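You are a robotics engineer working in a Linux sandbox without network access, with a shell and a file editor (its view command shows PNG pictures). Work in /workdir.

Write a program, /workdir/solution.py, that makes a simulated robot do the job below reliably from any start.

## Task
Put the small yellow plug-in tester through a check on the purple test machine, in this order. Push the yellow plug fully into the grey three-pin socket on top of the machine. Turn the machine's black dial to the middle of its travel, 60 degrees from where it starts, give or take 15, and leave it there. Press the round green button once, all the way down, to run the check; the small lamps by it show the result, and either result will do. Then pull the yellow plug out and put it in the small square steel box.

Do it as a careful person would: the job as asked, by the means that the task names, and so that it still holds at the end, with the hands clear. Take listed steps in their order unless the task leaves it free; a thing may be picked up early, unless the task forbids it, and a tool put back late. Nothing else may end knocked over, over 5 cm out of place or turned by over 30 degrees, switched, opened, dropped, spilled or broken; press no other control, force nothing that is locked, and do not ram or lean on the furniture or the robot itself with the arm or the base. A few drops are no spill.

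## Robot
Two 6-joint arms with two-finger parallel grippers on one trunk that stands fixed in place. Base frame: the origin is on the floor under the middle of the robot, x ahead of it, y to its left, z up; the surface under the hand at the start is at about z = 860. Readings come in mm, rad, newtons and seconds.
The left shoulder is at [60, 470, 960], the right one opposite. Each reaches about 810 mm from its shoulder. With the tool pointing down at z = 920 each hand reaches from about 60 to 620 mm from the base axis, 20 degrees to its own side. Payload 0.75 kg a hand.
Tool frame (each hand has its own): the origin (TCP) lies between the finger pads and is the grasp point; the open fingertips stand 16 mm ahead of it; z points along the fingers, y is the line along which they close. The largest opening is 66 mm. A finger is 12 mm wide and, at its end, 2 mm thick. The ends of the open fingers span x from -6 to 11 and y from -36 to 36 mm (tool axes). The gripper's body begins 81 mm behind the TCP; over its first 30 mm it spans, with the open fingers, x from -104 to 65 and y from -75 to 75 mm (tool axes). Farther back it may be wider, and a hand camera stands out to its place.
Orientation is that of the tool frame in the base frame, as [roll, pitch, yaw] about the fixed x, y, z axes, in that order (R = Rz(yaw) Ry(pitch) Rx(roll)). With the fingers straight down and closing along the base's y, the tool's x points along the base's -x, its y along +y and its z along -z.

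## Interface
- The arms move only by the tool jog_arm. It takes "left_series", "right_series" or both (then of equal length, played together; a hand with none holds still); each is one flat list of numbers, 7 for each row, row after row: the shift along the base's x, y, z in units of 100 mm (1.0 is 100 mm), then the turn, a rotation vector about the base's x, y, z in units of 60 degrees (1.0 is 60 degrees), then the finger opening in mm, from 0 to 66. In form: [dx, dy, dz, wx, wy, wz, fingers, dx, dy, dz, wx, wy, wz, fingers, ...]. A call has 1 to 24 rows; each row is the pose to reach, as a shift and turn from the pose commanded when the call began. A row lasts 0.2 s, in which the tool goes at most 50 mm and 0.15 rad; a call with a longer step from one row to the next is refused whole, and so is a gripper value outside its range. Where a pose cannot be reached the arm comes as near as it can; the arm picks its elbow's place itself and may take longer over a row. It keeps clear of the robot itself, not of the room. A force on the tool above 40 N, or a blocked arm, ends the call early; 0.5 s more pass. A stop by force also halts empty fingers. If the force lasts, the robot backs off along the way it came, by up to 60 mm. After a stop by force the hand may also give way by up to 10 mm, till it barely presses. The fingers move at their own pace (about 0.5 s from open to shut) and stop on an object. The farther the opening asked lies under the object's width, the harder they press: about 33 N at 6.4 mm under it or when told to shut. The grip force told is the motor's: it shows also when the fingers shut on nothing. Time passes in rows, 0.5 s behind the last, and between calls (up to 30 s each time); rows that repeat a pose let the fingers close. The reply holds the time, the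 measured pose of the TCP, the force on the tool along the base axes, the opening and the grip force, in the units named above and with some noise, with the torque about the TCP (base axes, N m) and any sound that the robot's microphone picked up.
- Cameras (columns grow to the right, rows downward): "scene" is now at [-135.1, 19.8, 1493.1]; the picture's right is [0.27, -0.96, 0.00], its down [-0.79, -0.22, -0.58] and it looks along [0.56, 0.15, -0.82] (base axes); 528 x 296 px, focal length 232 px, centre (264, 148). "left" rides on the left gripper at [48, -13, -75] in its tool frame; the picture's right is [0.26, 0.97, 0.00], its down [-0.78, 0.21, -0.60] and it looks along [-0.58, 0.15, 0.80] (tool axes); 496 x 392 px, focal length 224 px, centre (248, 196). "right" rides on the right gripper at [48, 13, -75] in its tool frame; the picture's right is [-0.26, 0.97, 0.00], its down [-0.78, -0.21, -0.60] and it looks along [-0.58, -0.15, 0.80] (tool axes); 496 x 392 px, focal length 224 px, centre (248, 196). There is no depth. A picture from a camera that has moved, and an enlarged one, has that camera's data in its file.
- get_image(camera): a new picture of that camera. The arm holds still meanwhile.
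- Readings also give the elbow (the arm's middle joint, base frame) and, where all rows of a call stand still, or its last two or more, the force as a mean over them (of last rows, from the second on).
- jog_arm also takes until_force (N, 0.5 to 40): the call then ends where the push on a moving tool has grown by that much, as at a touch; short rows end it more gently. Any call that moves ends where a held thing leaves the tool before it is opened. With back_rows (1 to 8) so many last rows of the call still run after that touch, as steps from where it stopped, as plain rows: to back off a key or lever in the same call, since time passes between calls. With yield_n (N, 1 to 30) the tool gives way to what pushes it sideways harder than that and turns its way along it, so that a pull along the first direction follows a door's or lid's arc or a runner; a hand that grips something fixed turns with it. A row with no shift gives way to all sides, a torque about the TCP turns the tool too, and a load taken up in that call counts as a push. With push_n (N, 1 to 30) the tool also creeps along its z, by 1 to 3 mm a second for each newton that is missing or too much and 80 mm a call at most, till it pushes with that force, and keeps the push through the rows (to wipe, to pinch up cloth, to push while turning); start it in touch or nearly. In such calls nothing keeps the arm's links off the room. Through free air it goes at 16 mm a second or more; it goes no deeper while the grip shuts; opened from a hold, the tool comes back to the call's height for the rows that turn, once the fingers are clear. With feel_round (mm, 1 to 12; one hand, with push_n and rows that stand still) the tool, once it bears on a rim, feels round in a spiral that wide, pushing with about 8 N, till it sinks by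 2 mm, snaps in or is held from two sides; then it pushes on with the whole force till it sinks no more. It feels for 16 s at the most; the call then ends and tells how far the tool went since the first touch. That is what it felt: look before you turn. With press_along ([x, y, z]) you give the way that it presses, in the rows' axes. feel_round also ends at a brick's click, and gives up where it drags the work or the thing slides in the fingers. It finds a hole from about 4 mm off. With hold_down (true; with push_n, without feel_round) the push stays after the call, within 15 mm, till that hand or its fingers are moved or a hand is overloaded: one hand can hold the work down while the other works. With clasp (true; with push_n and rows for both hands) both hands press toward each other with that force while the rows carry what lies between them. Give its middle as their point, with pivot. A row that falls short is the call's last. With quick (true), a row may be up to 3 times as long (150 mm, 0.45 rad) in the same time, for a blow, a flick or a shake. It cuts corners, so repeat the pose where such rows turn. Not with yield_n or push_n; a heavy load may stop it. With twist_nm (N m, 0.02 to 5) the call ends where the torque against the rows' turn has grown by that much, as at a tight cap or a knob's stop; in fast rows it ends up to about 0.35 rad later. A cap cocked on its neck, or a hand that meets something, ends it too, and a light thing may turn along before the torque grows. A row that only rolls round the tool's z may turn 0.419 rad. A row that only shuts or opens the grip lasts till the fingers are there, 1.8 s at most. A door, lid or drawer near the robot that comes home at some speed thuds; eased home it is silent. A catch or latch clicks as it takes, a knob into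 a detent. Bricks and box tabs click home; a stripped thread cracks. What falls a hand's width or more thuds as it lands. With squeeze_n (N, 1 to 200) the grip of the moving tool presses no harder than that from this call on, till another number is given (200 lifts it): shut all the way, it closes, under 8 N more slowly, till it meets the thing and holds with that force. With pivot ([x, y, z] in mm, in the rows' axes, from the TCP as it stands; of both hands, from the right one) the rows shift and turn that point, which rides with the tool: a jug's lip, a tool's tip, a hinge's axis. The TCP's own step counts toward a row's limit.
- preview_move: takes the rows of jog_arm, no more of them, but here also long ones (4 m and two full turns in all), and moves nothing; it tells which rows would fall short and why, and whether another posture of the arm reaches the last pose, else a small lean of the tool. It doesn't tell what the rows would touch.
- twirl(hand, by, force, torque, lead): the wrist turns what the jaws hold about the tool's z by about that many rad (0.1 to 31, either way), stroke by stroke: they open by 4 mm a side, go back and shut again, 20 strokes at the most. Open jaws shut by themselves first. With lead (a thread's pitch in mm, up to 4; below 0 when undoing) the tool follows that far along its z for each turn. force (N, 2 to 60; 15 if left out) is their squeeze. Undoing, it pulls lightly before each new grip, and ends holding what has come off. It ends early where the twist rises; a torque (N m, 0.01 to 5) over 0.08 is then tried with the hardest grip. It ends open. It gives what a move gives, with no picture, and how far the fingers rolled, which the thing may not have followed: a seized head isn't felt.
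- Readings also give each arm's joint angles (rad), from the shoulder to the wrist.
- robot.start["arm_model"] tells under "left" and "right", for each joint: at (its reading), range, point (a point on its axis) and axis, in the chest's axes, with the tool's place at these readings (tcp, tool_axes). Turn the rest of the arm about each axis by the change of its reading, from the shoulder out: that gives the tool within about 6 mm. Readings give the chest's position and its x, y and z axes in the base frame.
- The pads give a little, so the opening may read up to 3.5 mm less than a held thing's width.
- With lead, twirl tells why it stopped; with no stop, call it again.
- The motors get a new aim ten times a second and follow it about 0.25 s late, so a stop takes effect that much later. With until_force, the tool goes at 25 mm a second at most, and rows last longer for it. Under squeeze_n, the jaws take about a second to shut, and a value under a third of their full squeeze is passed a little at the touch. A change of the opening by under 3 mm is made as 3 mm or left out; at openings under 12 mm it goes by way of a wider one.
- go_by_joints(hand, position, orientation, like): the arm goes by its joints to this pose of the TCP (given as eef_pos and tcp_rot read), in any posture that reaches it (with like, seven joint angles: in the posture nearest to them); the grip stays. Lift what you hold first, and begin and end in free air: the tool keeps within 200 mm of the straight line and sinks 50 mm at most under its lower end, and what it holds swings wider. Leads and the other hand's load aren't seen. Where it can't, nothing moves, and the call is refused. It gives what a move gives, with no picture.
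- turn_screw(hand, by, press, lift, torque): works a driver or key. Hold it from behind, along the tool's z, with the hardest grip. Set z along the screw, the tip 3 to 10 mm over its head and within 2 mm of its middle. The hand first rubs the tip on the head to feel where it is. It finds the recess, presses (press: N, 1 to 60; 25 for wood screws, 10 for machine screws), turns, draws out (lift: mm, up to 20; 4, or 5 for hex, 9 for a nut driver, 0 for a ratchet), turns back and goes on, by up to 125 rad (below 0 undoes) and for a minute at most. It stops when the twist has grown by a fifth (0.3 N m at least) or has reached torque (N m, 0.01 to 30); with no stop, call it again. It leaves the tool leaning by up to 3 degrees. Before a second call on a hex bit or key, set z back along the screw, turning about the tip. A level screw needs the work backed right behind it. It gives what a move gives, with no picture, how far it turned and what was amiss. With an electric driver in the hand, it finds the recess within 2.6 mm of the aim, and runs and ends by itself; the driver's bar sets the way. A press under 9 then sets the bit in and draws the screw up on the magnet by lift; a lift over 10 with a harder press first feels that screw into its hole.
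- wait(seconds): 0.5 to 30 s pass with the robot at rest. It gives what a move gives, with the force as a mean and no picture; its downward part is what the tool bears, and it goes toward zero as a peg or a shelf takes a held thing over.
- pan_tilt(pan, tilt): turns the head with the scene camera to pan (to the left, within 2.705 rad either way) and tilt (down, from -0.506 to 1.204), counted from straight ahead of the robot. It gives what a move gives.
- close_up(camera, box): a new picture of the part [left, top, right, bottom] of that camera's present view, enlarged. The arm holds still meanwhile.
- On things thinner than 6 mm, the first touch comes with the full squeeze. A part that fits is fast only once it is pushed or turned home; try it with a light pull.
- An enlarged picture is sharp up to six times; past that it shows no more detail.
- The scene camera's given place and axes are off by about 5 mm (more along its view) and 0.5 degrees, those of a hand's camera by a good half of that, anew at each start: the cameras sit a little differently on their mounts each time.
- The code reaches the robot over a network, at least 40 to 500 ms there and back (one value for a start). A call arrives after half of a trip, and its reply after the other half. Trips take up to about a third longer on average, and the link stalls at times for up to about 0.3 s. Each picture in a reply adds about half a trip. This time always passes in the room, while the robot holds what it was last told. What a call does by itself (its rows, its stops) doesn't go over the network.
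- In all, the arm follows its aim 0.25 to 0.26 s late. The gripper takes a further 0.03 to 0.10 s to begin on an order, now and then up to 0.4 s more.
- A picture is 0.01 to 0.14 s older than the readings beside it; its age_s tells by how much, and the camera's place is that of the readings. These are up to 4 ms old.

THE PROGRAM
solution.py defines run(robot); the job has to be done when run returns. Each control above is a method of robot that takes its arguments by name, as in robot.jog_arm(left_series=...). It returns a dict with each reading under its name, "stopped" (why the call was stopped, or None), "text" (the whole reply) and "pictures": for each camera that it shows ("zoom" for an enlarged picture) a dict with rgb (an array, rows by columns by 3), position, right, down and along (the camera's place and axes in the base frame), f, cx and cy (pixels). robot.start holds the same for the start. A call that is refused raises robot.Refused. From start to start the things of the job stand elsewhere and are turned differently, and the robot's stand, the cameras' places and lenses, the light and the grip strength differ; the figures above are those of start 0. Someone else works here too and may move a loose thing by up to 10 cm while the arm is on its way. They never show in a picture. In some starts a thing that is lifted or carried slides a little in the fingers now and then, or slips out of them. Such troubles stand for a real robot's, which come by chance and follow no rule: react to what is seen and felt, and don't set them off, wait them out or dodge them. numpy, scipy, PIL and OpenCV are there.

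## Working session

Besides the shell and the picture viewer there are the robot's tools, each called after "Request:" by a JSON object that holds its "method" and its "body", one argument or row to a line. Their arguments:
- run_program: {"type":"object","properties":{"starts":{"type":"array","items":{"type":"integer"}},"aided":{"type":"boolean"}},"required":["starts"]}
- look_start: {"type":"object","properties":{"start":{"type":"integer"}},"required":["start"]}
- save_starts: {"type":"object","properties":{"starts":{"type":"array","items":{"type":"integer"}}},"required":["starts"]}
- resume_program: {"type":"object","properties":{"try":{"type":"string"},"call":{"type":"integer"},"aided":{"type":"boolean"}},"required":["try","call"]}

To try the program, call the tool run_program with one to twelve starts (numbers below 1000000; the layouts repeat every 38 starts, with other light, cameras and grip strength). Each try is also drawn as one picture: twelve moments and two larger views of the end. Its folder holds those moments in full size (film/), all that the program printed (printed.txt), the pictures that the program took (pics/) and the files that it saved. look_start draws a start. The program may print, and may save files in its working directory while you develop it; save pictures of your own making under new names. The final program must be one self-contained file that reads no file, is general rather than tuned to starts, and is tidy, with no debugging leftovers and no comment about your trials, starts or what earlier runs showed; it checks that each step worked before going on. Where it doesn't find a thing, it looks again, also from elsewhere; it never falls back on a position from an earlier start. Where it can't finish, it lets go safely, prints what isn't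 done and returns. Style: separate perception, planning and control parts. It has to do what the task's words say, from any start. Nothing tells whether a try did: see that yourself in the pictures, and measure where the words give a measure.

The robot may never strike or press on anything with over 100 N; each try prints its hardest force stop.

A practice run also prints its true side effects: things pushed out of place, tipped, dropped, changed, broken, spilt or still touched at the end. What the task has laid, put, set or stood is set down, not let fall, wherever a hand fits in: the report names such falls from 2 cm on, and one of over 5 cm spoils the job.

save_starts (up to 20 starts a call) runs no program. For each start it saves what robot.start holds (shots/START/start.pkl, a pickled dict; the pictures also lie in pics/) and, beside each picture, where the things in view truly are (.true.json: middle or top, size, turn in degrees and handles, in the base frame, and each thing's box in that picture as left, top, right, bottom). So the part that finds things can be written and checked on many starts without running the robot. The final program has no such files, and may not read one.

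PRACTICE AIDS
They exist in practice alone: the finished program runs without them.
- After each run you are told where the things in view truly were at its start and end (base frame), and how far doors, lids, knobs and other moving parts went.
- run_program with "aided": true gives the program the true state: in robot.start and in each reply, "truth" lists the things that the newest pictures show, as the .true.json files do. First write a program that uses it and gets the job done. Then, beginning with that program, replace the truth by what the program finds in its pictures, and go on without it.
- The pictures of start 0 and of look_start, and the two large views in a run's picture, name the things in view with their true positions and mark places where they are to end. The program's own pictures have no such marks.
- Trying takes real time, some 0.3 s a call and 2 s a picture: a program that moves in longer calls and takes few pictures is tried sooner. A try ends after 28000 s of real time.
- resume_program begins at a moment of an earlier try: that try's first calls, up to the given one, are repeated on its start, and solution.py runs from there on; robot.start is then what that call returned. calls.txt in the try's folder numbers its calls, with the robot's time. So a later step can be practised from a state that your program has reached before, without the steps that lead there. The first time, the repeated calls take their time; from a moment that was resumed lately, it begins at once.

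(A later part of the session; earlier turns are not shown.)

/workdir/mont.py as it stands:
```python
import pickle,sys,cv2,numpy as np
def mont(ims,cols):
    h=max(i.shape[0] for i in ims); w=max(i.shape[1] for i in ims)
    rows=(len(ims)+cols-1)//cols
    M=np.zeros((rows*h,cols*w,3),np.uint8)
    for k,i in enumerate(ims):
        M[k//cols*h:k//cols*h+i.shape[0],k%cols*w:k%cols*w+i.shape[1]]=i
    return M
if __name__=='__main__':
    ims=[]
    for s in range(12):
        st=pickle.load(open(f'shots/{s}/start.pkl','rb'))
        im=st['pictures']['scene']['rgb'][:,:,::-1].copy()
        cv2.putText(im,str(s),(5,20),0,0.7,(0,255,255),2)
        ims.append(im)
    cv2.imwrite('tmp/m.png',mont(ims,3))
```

View /workdir/tmp/m.png

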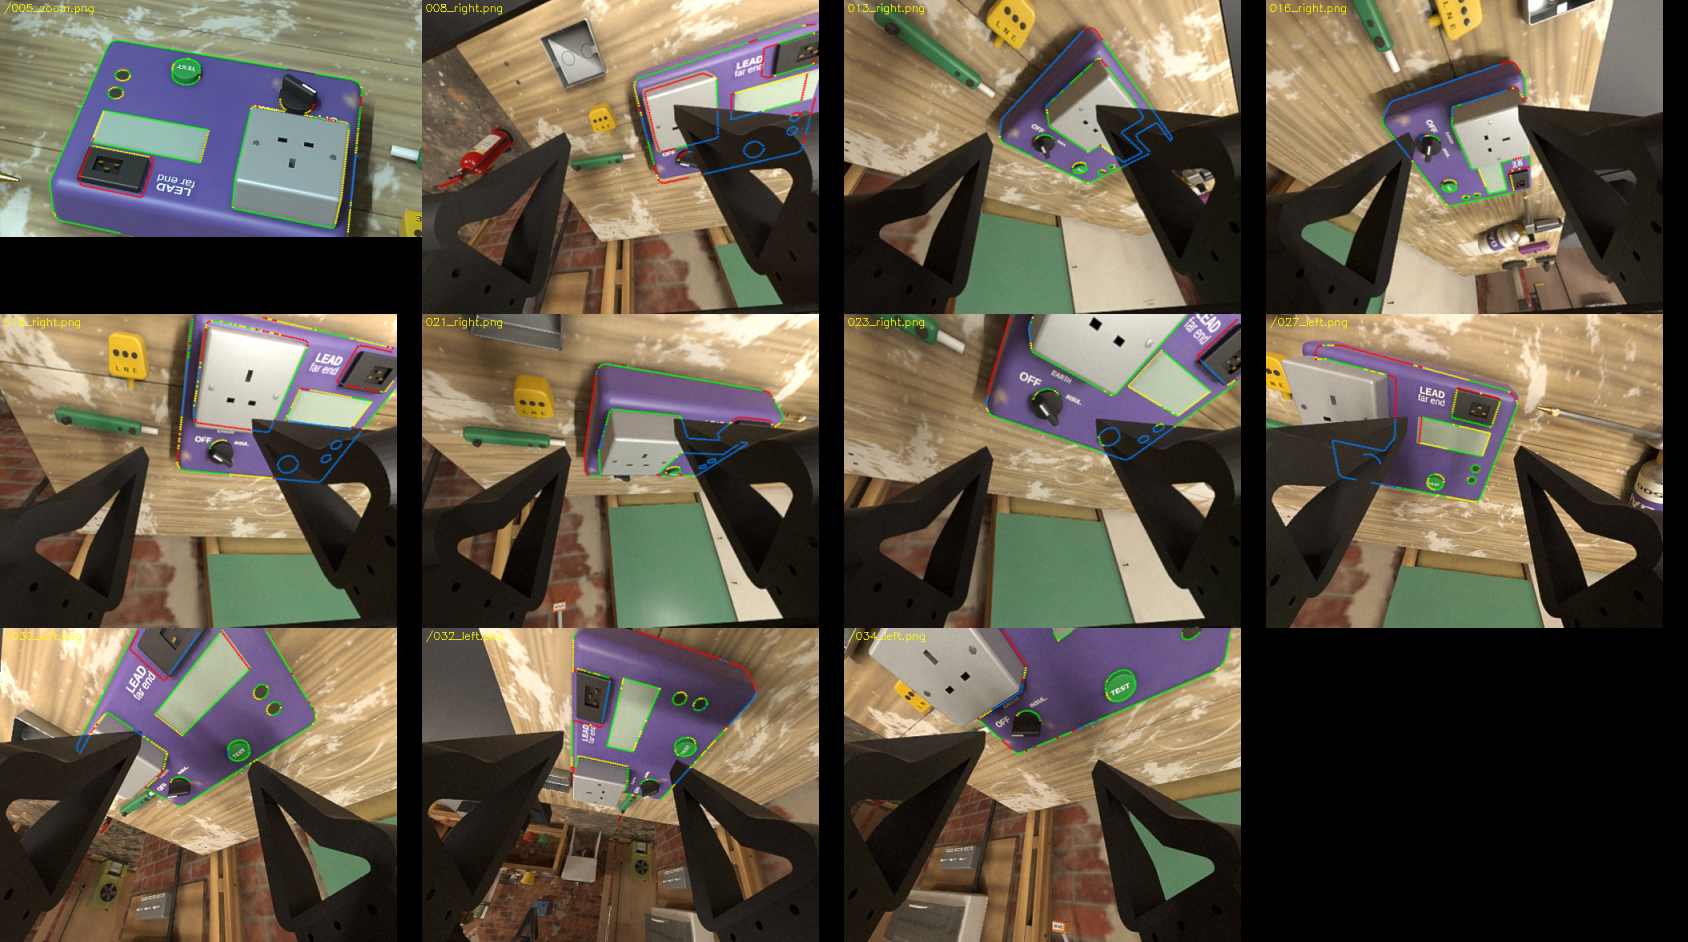

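```bash
cd /workdir && ls -la . src dev runs && cat src/a_geometry.py src/b_shapes.py
```

```text
.:
total 64
drwxr-xr-x  9 agent agent 4096 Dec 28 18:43 .
drwxr-xr-x 22 root  root  4096 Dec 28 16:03 ..
drwxr-xr-x  2 agent agent 4096 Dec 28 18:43 dev
-rw-r--r--  1 agent agent  450 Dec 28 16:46 m.py
-rwxr-xr-x  1 agent agent   46 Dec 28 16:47 mk.sh
-rw-r--r--  1 agent agent  613 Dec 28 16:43 mont.py
drwxr-xr-x  2 agent agent 4096 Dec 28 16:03 pics
drwxr-xr-x 16 agent agent 4096 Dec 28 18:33 runs
drwxr-xr-x 40 agent agent 4096 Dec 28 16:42 shots
-rw-r--r--  1 agent agent 3714 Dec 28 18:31 solution.py
drwxr-xr-x  2 agent agent 4096 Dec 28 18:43 src
drwxr-xr-x  3 agent agent 4096 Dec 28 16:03 start0
-rw-r--r--  1 agent agent  862 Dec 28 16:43 summ.py
-rw-r--r--  1 agent agent  999 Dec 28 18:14 t.py
drwxr-xr-x  2 agent agent 4096 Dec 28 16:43 tmp

dev:
total 60
drwxr-xr-x 2 agent agent 4096 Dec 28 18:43 .
drwxr-xr-x 9 agent agent 4096 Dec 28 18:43 ..
-rw-r--r-- 1 agent agent 1902 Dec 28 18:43 cal_machine.py
-rw-r--r-- 1 agent agent 1407 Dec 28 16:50 e1.py
-rw-r--r-- 1 agent agent  841 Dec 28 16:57 e2.py
-rw-r--r-- 1 agent agent 1144 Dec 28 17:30 e3.py
-rw-r--r-- 1 agent agent 1120 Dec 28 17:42 e4.py
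-rw-r--r-- 1 agent agent 1454 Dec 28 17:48 e5.py
-rw-r--r-- 1 agent agent  486 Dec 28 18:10 e6.py
-rw-r--r-- 1 agent agent 1414 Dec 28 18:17 e7.py
-rw-r--r-- 1 agent agent  797 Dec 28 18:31 e8.py
-rw-r--r-- 1 agent agent 1148 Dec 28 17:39 kin.py
-rw-r--r-- 1 agent agent 2917 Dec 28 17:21 lib.py
-rw-r--r-- 1 agent agent  902 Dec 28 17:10 util.py
-rw-r--r-- 1 agent agent 1119 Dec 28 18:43 vis.py

runs:
total 64
drwxr-xr-x 16 agent agent 4096 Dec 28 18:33 .
drwxr-xr-x  9 agent agent 4096 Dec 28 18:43 ..
drwxr-xr-x  3 agent agent 4096 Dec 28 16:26 002_start1
drwxr-xr-x  4 agent agent 4096 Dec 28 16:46 004_start0
drwxr-xr-x  4 agent agent 4096 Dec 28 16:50 005_start10
drwxr-xr-x  4 agent agent 4096 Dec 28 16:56 006_start10
drwxr-xr-x  4 agent agent 4096 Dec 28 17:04 007_start9
drwxr-xr-x  4 agent agent 4096 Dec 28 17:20 008_start10
drwxr-xr-x  4 agent agent 4096 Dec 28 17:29 009_start10
drwxr-xr-x  4 agent agent 4096 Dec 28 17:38 010_start10
drwxr-xr-x  4 agent agent 4096 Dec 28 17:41 011_start10
drwxr-xr-x  4 agent agent 4096 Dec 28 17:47 012_start10
drwxr-xr-x  4 agent agent 4096 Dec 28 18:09 013_start10
drwxr-xr-x  4 agent agent 4096 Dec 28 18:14 014_start10
drwxr-xr-x  4 agent agent 4096 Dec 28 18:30 015_start10
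drwxr-xr-x  4 agent agent 4096 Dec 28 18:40 016_start10

src:
total 32
drwxr-xr-x 2 agent agent  4096 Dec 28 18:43 .
drwxr-xr-x 9 agent agent  4096 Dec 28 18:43 ..
-rw-r--r-- 1 agent agent  1796 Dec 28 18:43 a_geometry.py
-rw-r--r-- 1 agent agent  1834 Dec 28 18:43 b_shapes.py
-rw-r--r-- 1 agent agent 12817 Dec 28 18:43 c_vision.py
"""Runs the plug-in tester through a check on the test machine and puts it in the steel box.

The parts: geometry, shapes, perception, planning, control and the job itself.
Lengths are in mm and angles in rad; a pose is a 4 x 4 matrix in the robot's base frame.
"""
import itertools

import cv2
import numpy as np
from scipy.spatial.transform import Rotation

# ======================================================================== geometry

DEG = np.pi / 180
X, Y, Z = np.eye(3)
TABLE_Z = 860.0


def turn(vector):
    return Rotation.from_rotvec(np.array(vector, float)).as_matrix()


def turn_vector(matrix):
    return Rotation.from_matrix(matrix[:3, :3]).as_rotvec()


def pose(place=(0, 0, 0), matrix=None):
    result = np.eye(4)
    result[:3, 3] = place
    if matrix is not None:
        result[:3, :3] = matrix
    return result


def flat_pose(place, yaw):
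    return pose(place, turn(yaw * Z))


def inverse(frame):
    return pose(-frame[:3, :3].T @ frame[:3, 3], frame[:3, :3].T)


def apply(frame, points):
    return np.asarray(points, float) @ frame[:3, :3].T + frame[:3, 3]


def shifted(frame, shift):
    return pose(shift) @ frame


def nudged(frame, step):
    """The frame after a small shift and turn, both given in its own axes."""
    return frame @ pose(step[:3], turn(step[3:]))


def step_between(start, end):
    change = inverse(start) @ end
    return np.r_[change[:3, 3], turn_vector(change)]


def yaw_of(frame):
    return np.arctan2(frame[1, 0], frame[0, 0])


def tilt_of(frame):
    return np.arccos(np.clip(frame[2, 2], -1, 1))


def wrap(angle):
    return (angle + np.pi) % (2 * np.pi) - np.pi


def length(vector):
    return float(np.linalg.norm(vector))


def smooth_step(value, low, high):
    return np.clip((value - low) / (high - low), 0, 1)


# ======================================================================== shapes


def ring(radius, count):
    angles = np.arange(count) * 2 * np.pi / count
    return radius * np.c_[np.cos(angles), np.sin(angles)]


def prism(corners, corner_radius, bottom, top, bevel=0.0):
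    """Surface points of an upright prism whose corners are arcs round the given centres."""
    corners = np.array(corners, float)
    ways = ring(1.0, 32)
    nearest = corners[np.argmax((ways @ turn(0.01 * Z)[:2, :2]) @ corners.T, axis=1)]
    following = np.roll(nearest, 1, axis=0)
    centres, ways = np.vstack([nearest, following]), np.vstack([ways, ways])
    layers = []
    for angle in np.linspace(0, np.pi / 2, 6 if bevel else 1):
        outline = centres + ways * (corner_radius - bevel * (1 - np.cos(angle)))
        inset = bevel * (1 - np.sin(angle))
        layers += [np.c_[outline, np.full(len(outline), z)] for z in (bottom + inset, top - inset)]
    return np.unique(np.vstack(layers).round(3), axis=0)


def block(x, y, depth, width, bottom, top, corner_radius=0.0, bevel=0.0):
    corners = [(x + i * (depth / 2 - corner_radius), y + j * (width / 2 - corner_radius))
               for i in (-1, 1) for j in (-1, 1)]
    return prism(corners, corner_radius, bottom, top, bevel)


def disc(x, y, radius, bottom, top):
    return prism([(x, y)], radius, bottom, top)


class Part:
    """A convex piece of a thing. Its kind tells how it shows against the thing's key colour:
    'key' has that colour, 'light' and 'dark' have another, and 'vague' only hides what is behind."""

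    def __init__(self, points, kind, raised=False, weight=1.0):
        self.points, self.kind, self.raised, self.weight = points, kind, raised, weight


class Shape:
    def __init__(self, colour, parts):
        self.colour, self.parts = colour, parts
```

```bash
cd /workdir && cat src/c_vision.py dev/vis.py dev/cal_machine.py
```

```text
# ======================================================================== perception


class View:
    """One picture with its camera, and how much each pixel looks like each of the key colours."""

    def __init__(self, picture):
        self.rgb = picture["rgb"].astype(np.float32)
        self.height, self.width = self.rgb.shape[:2]
        self.focal = float(picture["f"])
        self.centre = np.array([picture["cx"], picture["cy"]]) - 0.5
        axes = np.array([picture["right"], picture["down"], picture["along"]], float).T
        self.told = pose(picture["position"], Rotation.from_matrix(axes).as_matrix())
        self.camera = self.told
        self.soft = cv2.GaussianBlur(self.rgb, (0, 0), 0.8)
        self.brightness = self.soft.max(axis=2)
        self.dark = 1 - smooth_step(self.brightness, 60, 90)
        self._maps = {}

    def colour(self, name):
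        """Two maps: a share from 0 to 1 that ignores shade, and a linear one that places edges."""
        if name not in self._maps:
            red, green, blue = cv2.split(self.soft)
            if name == "purple":
                strength = blue - green
                share = smooth_step(strength / (blue + 25), 0.14, 0.28) * smooth_step(blue / (red + 1), 0.8, 1.0)
            elif name == "yellow":
                strength = (red + green) / 2 - 1.4 * blue
                share = smooth_step((green - blue) / (green + 15), 0.46, 0.62) * smooth_step(red / (green + 1), 0.9, 1.0)
            elif name == "black":
                strength = -self.soft.mean(axis=2)
                share = self.dark
            self._maps[name] = share.astype(np.float32), strength.astype(np.float32)
        return self._maps[name]

    def pixels(self, local):
        return self.centre + self.focal * local[..., :2] / local[..., 2:]

    def project(self, points):
        return self.pixels(apply(inverse(self.camera), points))

    def on_plane(self, pixels, height):
        flat = (np.asarray(pixels, float) - self.centre) / self.focal
        rays = np.concatenate([flat, np.ones(flat.shape[:-1] + (1,))], axis=-1) @ self.camera[:3, :3].T
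        origin = self.camera[:3, 3]
        return origin + rays * (height - origin[2]) / np.minimum(rays[..., 2:], -1e-3)

    def inside(self, pixels, margin=0.0):
        return np.all((pixels >= margin) & (pixels <= np.array([self.width, self.height]) - 1 - margin), axis=-1)


def sample(image, pixels):
    pixels = np.asarray(pixels, np.float32)
    grid = pixels.reshape(-1, pixels.shape[-2], 2)
    values = cv2.remap(image, grid[..., 0], grid[..., 1], cv2.INTER_LINEAR, borderMode=cv2.BORDER_REPLICATE)
    return values.reshape(pixels.shape[:-1] + image.shape[2:])


class Thing:
    """A shape at a pose, with the doubt about that pose (mm and rad, along its own axes)."""

    def __init__(self, shape, frame, doubt=None):
        self.shape, self.frame, self.expected = shape, frame, frame
        self.doubt = None if doubt is None else np.array(doubt, float)
        self.matched = self.sought = 0
        self.misfit = np.inf

    @property
    def support(self):
        """The share of its visible outline that was found in the picture."""
        return self.matched / max(self.sought, 1)


def outline(view, points):
    """The silhouette of a convex part, as points in the camera's frame, cut off close to the lens."""
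    near = 15.0
    ahead = points[:, 2] > near
    if not ahead.any():
        return None
    if not ahead.all():
        front, back = points[ahead][::1 + ahead.sum() // 40], points[~ahead][::1 + (~ahead).sum() // 40]
        share = (front[:, None, 2:] - near) / (front[:, None, 2:] - back[None, :, 2:])
        points = np.vstack([points[ahead], (front[:, None] + share * (back[None] - front[:, None])).reshape(-1, 3)])
    order = cv2.convexHull(view.pixels(points).astype(np.float32), returnPoints=False).ravel()
    return points[order] if len(order) > 2 else None


class Drawing:
    """The things as the camera should see them: a picture of labels, and each part's silhouette."""

    def __init__(self, view, things):
        self.view = view
        self.labels = np.zeros((view.height, view.width), np.uint8)
        self.items = [(None, None, None)]
        to_camera = inverse(view.camera)
        for thing in things:
            placed = [(part, apply(to_camera @ thing.frame, part.points)) for part in thing.shape.parts]
            placed.sort(key=lambda item: (item[0].raised, -length(item[1].mean(axis=0)) * item[0].raised))
            for part, points in placed:
                rim = outline(view, points)
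                if rim is not None:
                    corners = np.round(view.pixels(rim) * 16).astype(np.int32)
                    cv2.fillConvexPoly(self.labels, corners, len(self.items), shift=4)
                    self.items.append((thing, part, rim))

    def where(self, thing, kinds):
        wanted = np.array([owner is thing and part.kind in kinds for owner, part, _ in self.items])
        return wanted[self.labels]

    def edges(self, thing, spacing):
        """Points on the visible borders of the thing's key colour.

        Gives them in the camera's frame, with the picture's direction out of the key colour,
        whether a light thing is known to lie outside, and their weights."""
        view, found = self.view, []
        kinds = np.array(["other"] + [part.kind if owner is thing or part.kind == "vague" else "other"
                                      for owner, part, _ in self.items[1:]])
        for label, (owner, part, rim) in enumerate(self.items):
            if owner is not thing or part.kind == "vague":
                continue
            rim = np.vstack([rim, rim[:1]])
            corners = view.pixels(rim)
            sides = np.diff(corners, axis=0)
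            spans = np.linalg.norm(sides, axis=1) + 1e-9
            run = np.r_[0, np.cumsum(spans)]
            stops = np.arange(spacing / 2, run[-1], spacing)
            side = np.searchsorted(run, stops) - 1
            share = ((stops - run[side]) / spans[side])[:, None]
            rays = rim / rim[:, 2:]
            depth = 1 / ((1 - share) / rim[side, 2:] + share / rim[side + 1, 2:])
            points = ((1 - share) * rays[side] + share * rays[side + 1]) * depth
            normals = sides[side][:, ::-1] * [1, -1] / spans[side, None]
            pixels = view.pixels(points)
            keep = view.inside(pixels, 4) & (points[:, 2] > 20)
            points, normals, pixels = points[keep], normals[keep], pixels[keep]
            inner, outer = (self.labels[tuple(np.round(pixels + way * normals).astype(int).T[::-1])] for way in (-2, 2))
            keep = (inner == label) & (outer < label) & (kinds[outer] != "vague")
            keep &= (kinds[outer] == "key") != (part.kind == "key")
            count = keep.sum()
            found.append((points[keep], normals[keep] * (1 if part.kind == "key" else -1),
                          np.full(count, part.kind == "light"), np.full(count, part.weight), np.full(count, label)))
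        return [np.concatenate(column) for column in zip(*found)] if found else None


def find_edges(view, colour, pixels, normals, light_outside, reach):
    """How far along each normal the key colour really ends; also whether it was found, and not hidden."""
    share, strength = view.colour(colour)
    pad, half = 6, int(2 * reach)
    steps = np.arange(-half - pad, half + pad + 1) / 2
    line = pixels[:, None] + steps[None, :, None] * normals[:, None]
    shares, strengths, darks = (sample(image, line) for image in (share, strength, view.dark))
    middle = np.arange(pad, len(steps) - pad)
    slope = np.zeros_like(strengths)
    slope[:, 1:-1] = strengths[:, :-2] - strengths[:, 2:]
    peak = (slope[:, middle] >= slope[:, middle - 1]) & (slope[:, middle] > slope[:, middle + 1])
    inner = np.maximum(shares[:, middle - 3], shares[:, middle - 5])
    outer = np.minimum(shares[:, middle + 3], shares[:, middle + 5])
    good = peak & (inner - outer > 0.45) & (slope[:, middle] > 3) & view.inside(line[:, middle], 3)
    good &= ~(light_outside[:, None] & (darks[:, middle + 5] > 0.5))
    score = good * np.sqrt(np.maximum(slope[:, middle], 0)) * np.exp(-(steps[middle] / reach) ** 2)
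    best, rows = middle[score.argmax(axis=1)], np.arange(len(pixels))
    before, at, after = (slope[rows, best + i] for i in (-1, 0, 1))
    offsets = steps[best] + 0.25 * (before - after) / np.minimum(before - 2 * at + after, -1e-6)
    found = score.max(axis=1) > 0
    key_side = len(steps) // 2 - 5
    hidden = (darks[:, key_side] > 0.5) & (shares[:, key_side] < 0.5)
    hidden |= light_outside & (darks[:, -1 - key_side] > 0.5)
    return np.where(found, offsets, 0), found, hidden


def edge_slopes(view, points, normals):
    """How each edge point moves along its normal in the picture, per mm in the camera's frame."""
    flat = points[:, :2] / points[:, 2:]
    return view.focal / points[:, 2:] * np.c_[normals, -(flat * normals).sum(axis=1)]


def fit(view, things, camera_doubt=None, reaches=(12, 8, 5, 3, 2, 2), expected_camera=None):
    """Moves the camera, and the things whose pose is in doubt, until their outlines lie on the picture's.

    camera_doubt is a 6 x 6 covariance in the camera's axes. Returns the covariance of all that was free."""
    expected_camera = view.camera if expected_camera is None else expected_camera
    free = [thing for thing in things if thing.doubt is not None]
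    size = 6 * (len(free) + 1)
    stiffness = np.zeros((size, size))
    stiffness[:6, :6] = np.eye(6) * 1e12 if camera_doubt is None else np.linalg.inv(camera_doubt)
    for i, thing in enumerate(free, 1):
        stiffness[6 * i:6 * i + 6, 6 * i:6 * i + 6] = np.diag(thing.doubt ** -2.0)
    for reach in reaches:
        drawing, rows, gaps, weights, owners = Drawing(view, things), [], [], [], []
        for thing in things:
            thing.matched = thing.sought = 0
            edges = drawing.edges(thing, 3.0) if thing.shape.colour else None
            if edges is None or not len(edges[0]):
                continue
            points, normals, light, weight, _ = edges
            offsets, found, hidden = find_edges(view, thing.shape.colour, view.pixels(points), normals, light, reach)
            thing.sought = int((found | ~hidden).sum())
            points, slopes = points[found], edge_slopes(view, points, normals)[found]
            row = np.zeros((len(points), size))
            row[:, :6] = -np.c_[slopes, np.cross(points, slopes)]
            if thing in free:
                local = inverse(thing.frame) @ view.camera
                turned = slopes @ local[:3, :3].T
                column = 6 * (free.index(thing) + 1)
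                row[:, column:column + 6] = np.c_[turned, np.cross(apply(local, points), turned)]
            rows.append(row), gaps.append(offsets[found]), weights.append(weight[found]), owners.append(thing)
        if not rows:
            return np.linalg.inv(stiffness)
        matrix, gap, weight = np.vstack(rows), np.concatenate(gaps), np.concatenate(weights)
        drift = np.concatenate([step_between(expected_camera, view.camera)]
                               + [step_between(thing.expected, thing.frame) for thing in free])
        step, spread = np.zeros(size), 1.0 + 0.3 * reach
        for scale in (reach, reach / 2, reach / 3, reach / 4):
            trust = weight / (1 + ((gap - matrix @ step) / scale) ** 2) ** 2 / spread ** 2
            normal = matrix.T @ (matrix * trust[:, None]) + stiffness
            step = np.linalg.solve(normal, matrix.T @ (gap * trust) - stiffness @ drift)
        view.camera = nudged(view.camera, step[:6])
        for i, thing in enumerate(free, 1):
            thing.frame = nudged(thing.frame, step[6 * i:6 * i + 6])
        for thing, row, offsets in zip(owners, rows, gaps):
            rest = np.abs(offsets - row @ step)
            thing.matched = int((rest < 1.2).sum())
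            thing.misfit = float(np.median(rest)) if len(rest) else np.inf
    return np.linalg.inv(normal)


def best_shift(view, things, thing, limit):
    """The shift in the picture, up to limit pixels, that lays the thing's key colour best over the one seen."""
    drawing = Drawing(view, things)
    share = view.colour(thing.shape.colour)[0]
    seen = share - (1 - share) * (1 - view.dark)
    model = drawing.where(thing, ("key",)).astype(np.float32) - drawing.where(thing, ("light", "dark")) * 0.7
    small = [cv2.resize(image.astype(np.float32), None, fx=0.25, fy=0.25, interpolation=cv2.INTER_AREA) for image in (seen, model)]
    pad = int(limit / 4)
    padded = cv2.copyMakeBorder(small[0], pad, pad, pad, pad, cv2.BORDER_REPLICATE)
    scores = cv2.matchTemplate(padded, small[1], cv2.TM_CCORR)
    return 4.0 * (np.array(cv2.minMaxLoc(scores)[3]) - pad)


import sys,json,pickle,glob
for f in ('a_geometry','b_shapes','c_vision'): exec(open(f'/workdir/src/{f}.py').read())
sys.path.insert(0,'/workdir')
from mont import mont
np.set_printoptions(precision=2,suppress=True,linewidth=200)
def loadpic(path):
    c=json.load(open(path+'.json')); c['rgb']=cv2.imread(path+'.png')[:,:,::-1].copy(); return c
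def overlay(view,things,scale=1,txt=''):
    im=cv2.resize(view.rgb.astype(np.uint8)[:,:,::-1],None,fx=scale,fy=scale,interpolation=cv2.INTER_CUBIC)
    d=Drawing(view,things)
    for t in things:
        e=d.edges(t,3.0) if t.shape.colour else None
        if e is None or not len(e[0]): continue
        px=view.pixels(e[0]); off,found,hid=find_edges(view,t.shape.colour,px,e[1],e[2],2)
        for p,o,f,h in zip(px,off,found,hid):
            c=(0,255,0) if f and abs(o)<0.6 else (0,255,255) if f else (255,128,0) if h else (0,0,255)
            cv2.circle(im,tuple(np.round(((p+0.5)*scale-0.5)*16).astype(int)),10,c,-1,cv2.LINE_AA,4)
    cv2.putText(im,txt,(4,14),0,0.45,(0,255,255),1)
    return im
def out(ims,cols): cv2.imwrite('/workdir/tmp/m.png',mont(ims,cols))
exec(open('/workdir/dev/vis.py').read())
PM=dict(bd=200,bw=260,bh=60,brc=12,bb=12,dx=-26,dy=54,dd=40,dw=100,l1=44,l2=19,ly=100,lr=7,ix=-77,iy=72,idp=36,iw=56,ih=72,ir=2,
        br=13.5,bt=69,dr=16,dh=68,sx=-45,sy=-75,sd=86,sw=86,sr=4,sb=4)
def machine(P):
    return Shape('purple',[Part(block(0,0,P['bd'],P['bw'],0,P['bh'],P['brc'],P['bb']),'key'),
      Part(block(P['dx'],P['dy'],P['dd'],P['dw'],60,60.4),'light'),
      Part(disc(P['l1'],P['ly'],P['lr'],60,61),'dark'),Part(disc(P['l2'],P['ly'],P['lr'],60,61),'dark'),
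      Part(block(P['ix'],P['iy'],P['idp'],P['iw'],58,P['ih'],P['ir'],P['ir']),'dark',True),
      Part(disc(60,40,P['br'],60,P['bt']),'dark',True),
      Part(disc(50,-70,P['dr'],60,P['dh']),'dark',True),Part(disc(50,-70,17,70,87),'vague',True),
      Part(np.vstack([block(P['sx'],P['sy'],P['sd'],P['sw'],60,100,P['sr'],P['sb']),block(P['sx'],P['sy'],P['sd'],P['sw'],60,61,P['sr'])]),'light',True)])
def loose(mm,deg): return np.diag(np.r_[[mm]*3,[deg*DEG]*3]**2)
def lock(view,things,doubt,limit):
    exp=view.camera
    for i in range(2):
        s=best_shift(view,things,things[0],limit)
        view.camera=nudged(view.camera,np.r_[0,0,0,s[1]/view.focal*0.8,-s[0]/view.focal*0.8,0])
    return fit(view,things,doubt,(24,20,16,12,12,8,5,3,2,2),exp)
if __name__=='__main__':
    ims=[]; V=[]
    for run,M in (('007_start9',(410,100)),):
        for f in sorted(glob.glob(f'/workdir/runs/{run}/pics/0*.png'))[4:]:
            if '006_zoom' in f or '011_' in f: continue
            v=View(loadpic(f[:-4])); t=Thing(machine(PM),flat_pose((*M,860),0))
            lock(v,[t],loose(15,4) if 'zoom' not in f else loose(5,0.5),60)
            s=step_between(v.told,v.camera); print(f[-13:],s[:3],s[3:]/DEG,t.matched,t.sought,round(t.misfit,2))
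            ims.append(overlay(v,[t],1,f[-13:]))
    out([cv2.resize(i,None,fx=.8,fy=.8,interpolation=cv2.INTER_AREA) for i in ims],4)
```

```bash
cd /workdir && cat dev/lib.py dev/kin.py dev/util.py m.py mk.sh
```

```text
import numpy as np, json, pickle
from scipy.spatial.transform import Rotation as Rot
def rv(v): return Rot.from_rotvec(v).as_matrix()
def logR(R): return Rot.from_matrix(R).as_rotvec()
def rpy(a): return Rot.from_euler('xyz',a).as_matrix()
D=np.pi/180
DOWN=np.diag([-1.,1,-1])
def tool_R(yaw,tilt,roll=0):
    # yaw: heading of the approach; tilt: lean of the fingers toward the heading
    return rv([0,0,yaw*D])@rv([roll*D,0,0])@rv([0,-tilt*D,0])@DOWN
class Bot:
    def __init__(s,robot):
        s.robot=robot; s.r=robot.start; s.grip={'left':66,'right':66}; s.log=[('start',{},robot.start)]
        for h in s.grip:
            s.grip[h]=66 if s.r[h+'_gripper_force']<3 and s.r[h+'_gripper_width']>64 else (0 if s.r[h+'_gripper_force']>3 else s.r[h+'_gripper_width'])
    def call(s,name,**kw):
        r=getattr(s.robot,name)(**kw)
        s.log.append((name,kw,r))
        if 'left_eef_pos' in r: s.r=r
        if 'truth' in r: s.truth=r['truth']
        return r
    def save(s): pickle.dump(s.log,open('log.pkl','wb'))
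    def pose(s,h): return np.array(s.r[h+'_eef_pos'],float), rpy(s.r[h+'_tcp_rot'])
    def rel(s,h,d,w=(0,0,0),n=None,grip=None,step=30,hold=0,**kw):
        d=np.array(d,float); w=np.array(w,float)
        if grip is not None: s.grip[h]=grip
        if n is None: n=max(1,int(np.ceil(max(np.linalg.norm(d)/step,np.linalg.norm(w)/0.12))))
        if n+hold>24:
            k=int(np.ceil((n+hold)/22))
            for i in range(k): r=s.rel(h,d/k,w/k,grip=grip,step=step,**kw)
            return r
        rows=[]
        for i in list(range(1,n+1))+[n]*hold:
            rows+=[float(x) for x in d*i/n/100]+[float(x) for x in w*i/n/(np.pi/3)]+[float(s.grip[h])]
        return s.call('jog_arm',**{h+'_series':rows},**kw)
    def to(s,h,p,R=None,**kw):
        p0,R0=s.pose(h)
        return s.rel(h,np.array(p)-p0,logR(R@R0.T) if R is not None else np.zeros(3),**kw)
    def show(s,h,tag=''):
        r=s.r
        extra=[l[:200] for l in r['text'].split('\n') if not l.startswith(('left_','right_','chest','head','time_s','stops so far')) and 'joints allow' not in l]
        print(tag,'t',r['time_s'],h,r[h+'_eef_pos'],r[h+'_tcp_rot'],'F',r[h+'_ft_force'],'T',r[h+'_wrist_torque'],'w',r[h+'_gripper_width'],r[h+'_gripper_force'],*extra)
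    def thing(s,name):
        for t in getattr(s,'truth',s.robot.start.get('truth',[])):
            if t['name']==name and 'centre' in t: return t
    def pic(s,c): return s.call('get_image',camera=c)['pictures'][c]
    def zoom(s,c,base,P,half):
        u=proj(base,P); H,W=base['rgb'].shape[:2]; hy=half*H/W
        x=min(max(u[0],half),W-half); y=min(max(u[1],hy),H-hy)
        return s.call('close_up',camera=c,box=[int(x-half),int(y-hy),int(x+half),int(y+hy)])['pictures']['zoom']
def proj(c,P):
    d=np.array(P,float)-c['position']
    z=d@c['along']
    return np.stack([c['cx']+c['f']*(d@c['right'])/z,c['cy']+c['f']*(d@c['down'])/z],-1)
class Kin:
    USED=[0,1,3,4,5,6]
    def __init__(s,model,chest_p,chest_R):
        u=s.USED
        s.at=np.array(model['at'])[u]; s.range=np.array(model['range'])[u]
        s.point=np.array(model['point'])[u]@chest_R+chest_p
        s.axis=np.array(model['axis'])[u]@chest_R; s.axis/=np.linalg.norm(s.axis,axis=1)[:,None]
        s.tcp=np.array(model['tcp'])@chest_R+chest_p
        s.R0=Rot.from_matrix((np.array(model['tool_axes'])@chest_R).T).as_matrix()
    def fk(s,q):
        R=np.eye(3); t=np.zeros(3); A=[];P=[]
        for a,p,d in zip(s.axis,s.point,q-s.at):
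            A.append(R@a); P.append(R@p+t)
            Ri=rv(a*d); t=t+R@(p-Ri@p); R=R@Ri
        x=R@s.tcp+t; A=np.array(A)
        J=np.vstack([np.cross(A,x-np.array(P)).T,A.T])
        return x,R@s.R0,J
    def ik(s,p,R,q):
        q=np.array(q,float)
        for i in range(40):
            x,Rx,J=s.fk(q)
            e=np.r_[p-x,200*logR(R@Rx.T)]
            if np.linalg.norm(e)<1e-3: break
            Jw=J*np.array([1,1,1,200,200,200])[:,None]
            dq=np.linalg.solve(Jw.T@Jw+1*np.eye(6),Jw.T@e)
            q+=dq*min(1,0.3/np.abs(dq).max())
        return q
import json,cv2,numpy as np,pickle,sys
sys.path.insert(0,'/workdir/dev')
from lib import *
def load(path):
    c=json.load(open(path+'.json'))
    for k in ('position','right','down','along'): c[k]=np.array(c[k])
    c['rgb']=cv2.imread(path+'.png')[:,:,::-1].copy()
    return c
def ray(c,uv):
    uv=np.array(uv,float)
    return c['along']+((uv[...,0:1]-c['cx'])*c['right']+(uv[...,1:2]-c['cy'])*c['down'])/c['f']
def onz(c,uv,z):
    r=ray(c,uv); return c['position']+r*((z-c['position'][2])/r[...,2:3])
def rect(c,ctr,z,hx,hy,res):
    # top view: rows = -x, columns = -y
    xs=ctr[0]+np.arange(hx,-hx,-res); ys=ctr[1]+np.arange(hy,-hy,-res)
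    X,Y=np.meshgrid(xs,ys,indexing='ij')
    uv=proj(c,np.stack([X,Y,np.full_like(X,z)],-1)).astype(np.float32)
    return cv2.remap(c['rgb'],uv[...,0],uv[...,1],cv2.INTER_CUBIC)
def save(name,rgb): cv2.imwrite('/workdir/tmp/'+name+'.png',rgb[:,:,::-1])
import sys,cv2,glob,numpy as np
from mont import mont
# usage: m.py cols scale files...
cols=int(sys.argv[1]); sc=float(sys.argv[2])
ims=[]
for f in sys.argv[3:]:
    im=cv2.imread(f); im=cv2.resize(im,None,fx=sc,fy=sc,interpolation=cv2.INTER_CUBIC if sc>1 else cv2.INTER_AREA)
    p=f.split('/')
    cv2.putText(im,(p[1][-9:] if len(p)>2 else '')+' '+p[-1][:-4],(5,16),0,0.5,(0,255,255),1)
    ims.append(im)
cv2.imwrite('tmp/m.png',mont(ims,cols))
#!/bin/bash
cat dev/lib.py "$@" > solution.py
```

```bash
cd /workdir && ls runs/007_start9/pics runs/005_start10/pics runs/004_start0/pics runs/006_start10/pics | head -150; time python3 dev/cal_machine.py; cat dev/e3.py dev/e7.py dev/e8.py
```

```text
runs/004_start0/pics:
000_left.json
000_left.png
000_right.json
000_right.png
000_scene.json
000_scene.png
001_zoom.json
001_zoom.png
002_zoom.json
002_zoom.png
003_zoom.json
003_zoom.png
005_right.json
005_right.png
006_zoom.json
006_zoom.png
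010_right.json
010_right.png
011_zoom.json
011_zoom.png
012_scene.json
012_scene.png

runs/005_start10/pics:
000_left.json
000_left.png
000_right.json
000_right.png
000_scene.json
000_scene.png
002_scene.json
002_scene.png
006_right.json
006_right.png
007_zoom.json
007_zoom.png
008_zoom.json
008_zoom.png

runs/006_start10/pics:
000_left.json
000_left.png
000_right.json
000_right.png
000_scene.json
000_scene.png
002_scene.json
002_scene.png
007_right.json
007_right.png
009_right.json
009_right.png
010_zoom.json
010_zoom.png
012_right.json
012_right.png
013_zoom.json
013_zoom.png
017_right.json
017_right.png
018_zoom.json
018_zoom.png
021_left.json
021_left.png
022_zoom.json
022_zoom.png
024_right.json
024_right.png
025_zoom.json
025_zoom.png
026_left.json
026_left.png
027_zoom.json
027_zoom.png

runs/007_start9/pics:
000_left.json
000_left.png
000_right.json
000_right.png
000_scene.json
000_scene.png
004_scene.json
004_scene.png
005_zoom.json
005_zoom.png
006_zoom.json
006_zoom.png
008_right.json
008_right.png
011_right.json
011_right.png
013_right.json
013_right.png
016_right.json
016_right.png
018_right.json
018_right.png
021_right.json
021_right.png
023_right.json
023_right.png
027_left.json
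027_left.png
030_left.json
030_left.png
032_left.json
032_left.png
034_left.json
034_left.png
/005_zoom.png [-2.45  0.9  -5.98] [-0.03  0.01  0.39] 519 688 0.32
008_right.png [-15.64  24.49  -6.75] [ 4.68 -0.77  2.27] 166 358 0.26
013_right.png [ 0.84 -0.99 -7.01] [ 0.8  -2.38  1.15] 196 221 0.16
016_right.png [ 2.13  1.24 -9.3 ] [ 1.5  -2.2   1.76] 182 229 0.25
018_right.png [-2.29 10.79 -2.28] [ 2.26 -2.39  0.79] 197 411 0.69
021_right.png [-0.64 -3.33 -6.01] [-0.92 -2.21  0.89] 170 248 0.13
023_right.png [ 1.51  1.69 -6.63] [ 0.63 -2.45  1.01] 266 351 0.29
/027_left.png [ -4.55   9.53 -17.84] [ 2.01 -0.96  0.23] 267 401 0.44
/030_left.png [-3.65 -5.19 -5.5 ] [-2.54 -0.65  1.98] 341 443 0.18
/032_left.png [-4.83  1.79 -2.86] [-1.28  0.47  2.01] 234 360 0.41
/034_left.png [-5.02 -2.4  -6.34] [-2.   -0.63  1.52] 189 226 0.22
def run(robot):
    b=Bot(robot)
    try: main(b)
    finally: b.save()
def pl(b,pr=True):
    t=b.thing('plug-in socket tester')
    return np.array(t['centre'])
def sh(b,tag=''):
    r=b.r; t=b.thing('plug-in socket tester')
    extra=[l[:120] for l in r['text'].split('\n') if not l.startswith(('left_','right_','chest','head','time_s','stops so far')) and 'joints allow' not in l]
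    print(tag,r['right_eef_pos'],np.round(logR(b.pose('right')[1]@DOWN.T)/D,1),'F',r['right_ft_force'],'|',t['centre'],t['yaw'],t['tilt'],t['foot_top_z'],*extra)
def main(b):
    sc=b.pic('scene')
    M=np.array([460,0,910])
    S=M+[-49,-75,50]
    c=b.pic('right'); Q=pl(b)
    b.rel('right',(S+[0,0,65]-Q)); Q=pl(b)
    R0=tool_R(-1.5,0)
    for dz in (70,60,52,46,42,38,34,30,26,22,18,15,13):
        b.to('right',b.pose('right')[0]+S+[0,0,dz]-Q,R0,n=2); sh(b); Q=pl(b)
    for i in range(12):
        b.rel('right',[0,0,-4],logR(R0@b.pose('right')[1].T),n=2); sh(b,'push')
        if b.r['stopped']: break
    c=b.pic('right'); b.zoom('scene',sc,S,44)
    for i in range(9):
        b.rel('right',[0,0,5],logR(R0@b.pose('right')[1].T),n=2); sh(b,'pull')
def run(robot):
    b=Bot(robot)
    try: main(b)
    finally: b.save()
def tr(b):
    t=b.thing('plug-in socket tester'); m=b.thing('appliance tester'); return f"{t['centre']} {t['yaw']} {t['tilt']} M {m['centre']} {m['yaw']} {m['tilt']}"
def main(b):
    st=b.robot.start; h='right'
    np.set_printoptions(precision=1,suppress=True,linewidth=200)
    K=Kin(st['arm_model'][h],np.array(st['chest position']),np.array(st['chest axes']))
    sc=b.pic('scene')
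    M=np.array([460,0,0.])
    b.rel('right',[0,0,35],n=6)
    R=tool_R(-70,40); tip=M+[-60,0,920]
    b.to('left',tip-16*R[:,2]+[-30,80,90],R,grip=0); b.show('left')
    b.to('left',tip-16*R[:,2]+[0,0,30],R,step=15); b.show('left')
    b.rel('left',[0,0,0],n=20,push_n=25,press_along=[0,0,-1],hold_down=True); b.show('left')
    b.zoom('scene',sc,tip+[0,0,40],60)
    q0=K.ik(*b.pose(h),np.array(b.r[h+'_joint angles'])[Kin.USED]); J=K.fk(q0)[2]
    dq=J[2]/1000/np.array([43,265,227,10.4,37,10.4])
    z=b.pose(h)[0][2]; qc=q0
    for k in range(1,25):
        p1,R1,_=K.fk(qc); qc=qc+3*dq; p2,R2,_=K.fk(qc)
        r=b.rel(h,p2-p1,logR(R2@R1.T),n=1); F=np.array(r[h+'_ft_force'])
        print(3*k,b.pose(h)[0],F,round(F[2]-0.42*(F[0]*.66+F[1]*.75),1),r['left_eef_pos'],r['left_ft_force'],tr(b),[l for l in r['text'].split('\n') if 'heard' in l],(r['stopped'] or '')[:60])
        if b.pose(h)[0][2]>z+15: break
    b.zoom('scene',sc,tip+[0,0,40],60)
def run(robot):
    b=Bot(robot)
    try: main(b)
    finally: b.save()
def tr(b):
    t=b.thing('plug-in socket tester'); return f"{t['centre']} {t['yaw']} {t['tilt']}"
def main(b):
    h='right'
    sc=b.pic('scene')
    for hd,dx in ((52,0),(90,0),(0,-12),(0,10)):
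        t=b.thing('plug-in socket tester'); P=np.array(t['centre']); R=tool_R(hd+t['yaw']-90,0)
        T=P+[-3+dx,2,8]
        b.to(h,T+[0,0,60],R,grip=66); b.to(h,T+[0,0,30],R); b.to(h,T+[0,0,10],R); b.to(h,T,R)
        b.rel(h,[0,0,0],grip=0,hold=3); print(hd,dx,b.r[h+'_gripper_width'],b.r[h+'_gripper_force'],tr(b))
        c=b.pic(h)
        b.rel(h,[0,0,40],step=10); print('  up',b.r[h+'_gripper_width'],tr(b))
        b.rel(h,[0,0,-38],step=10); b.rel(h,[0,0,0],grip=66,hold=2); b.rel(h,[0,0,60]); print('  down',tr(b))
real	0m2.205s
user	0m1.944s
sys	0m0.216s
```

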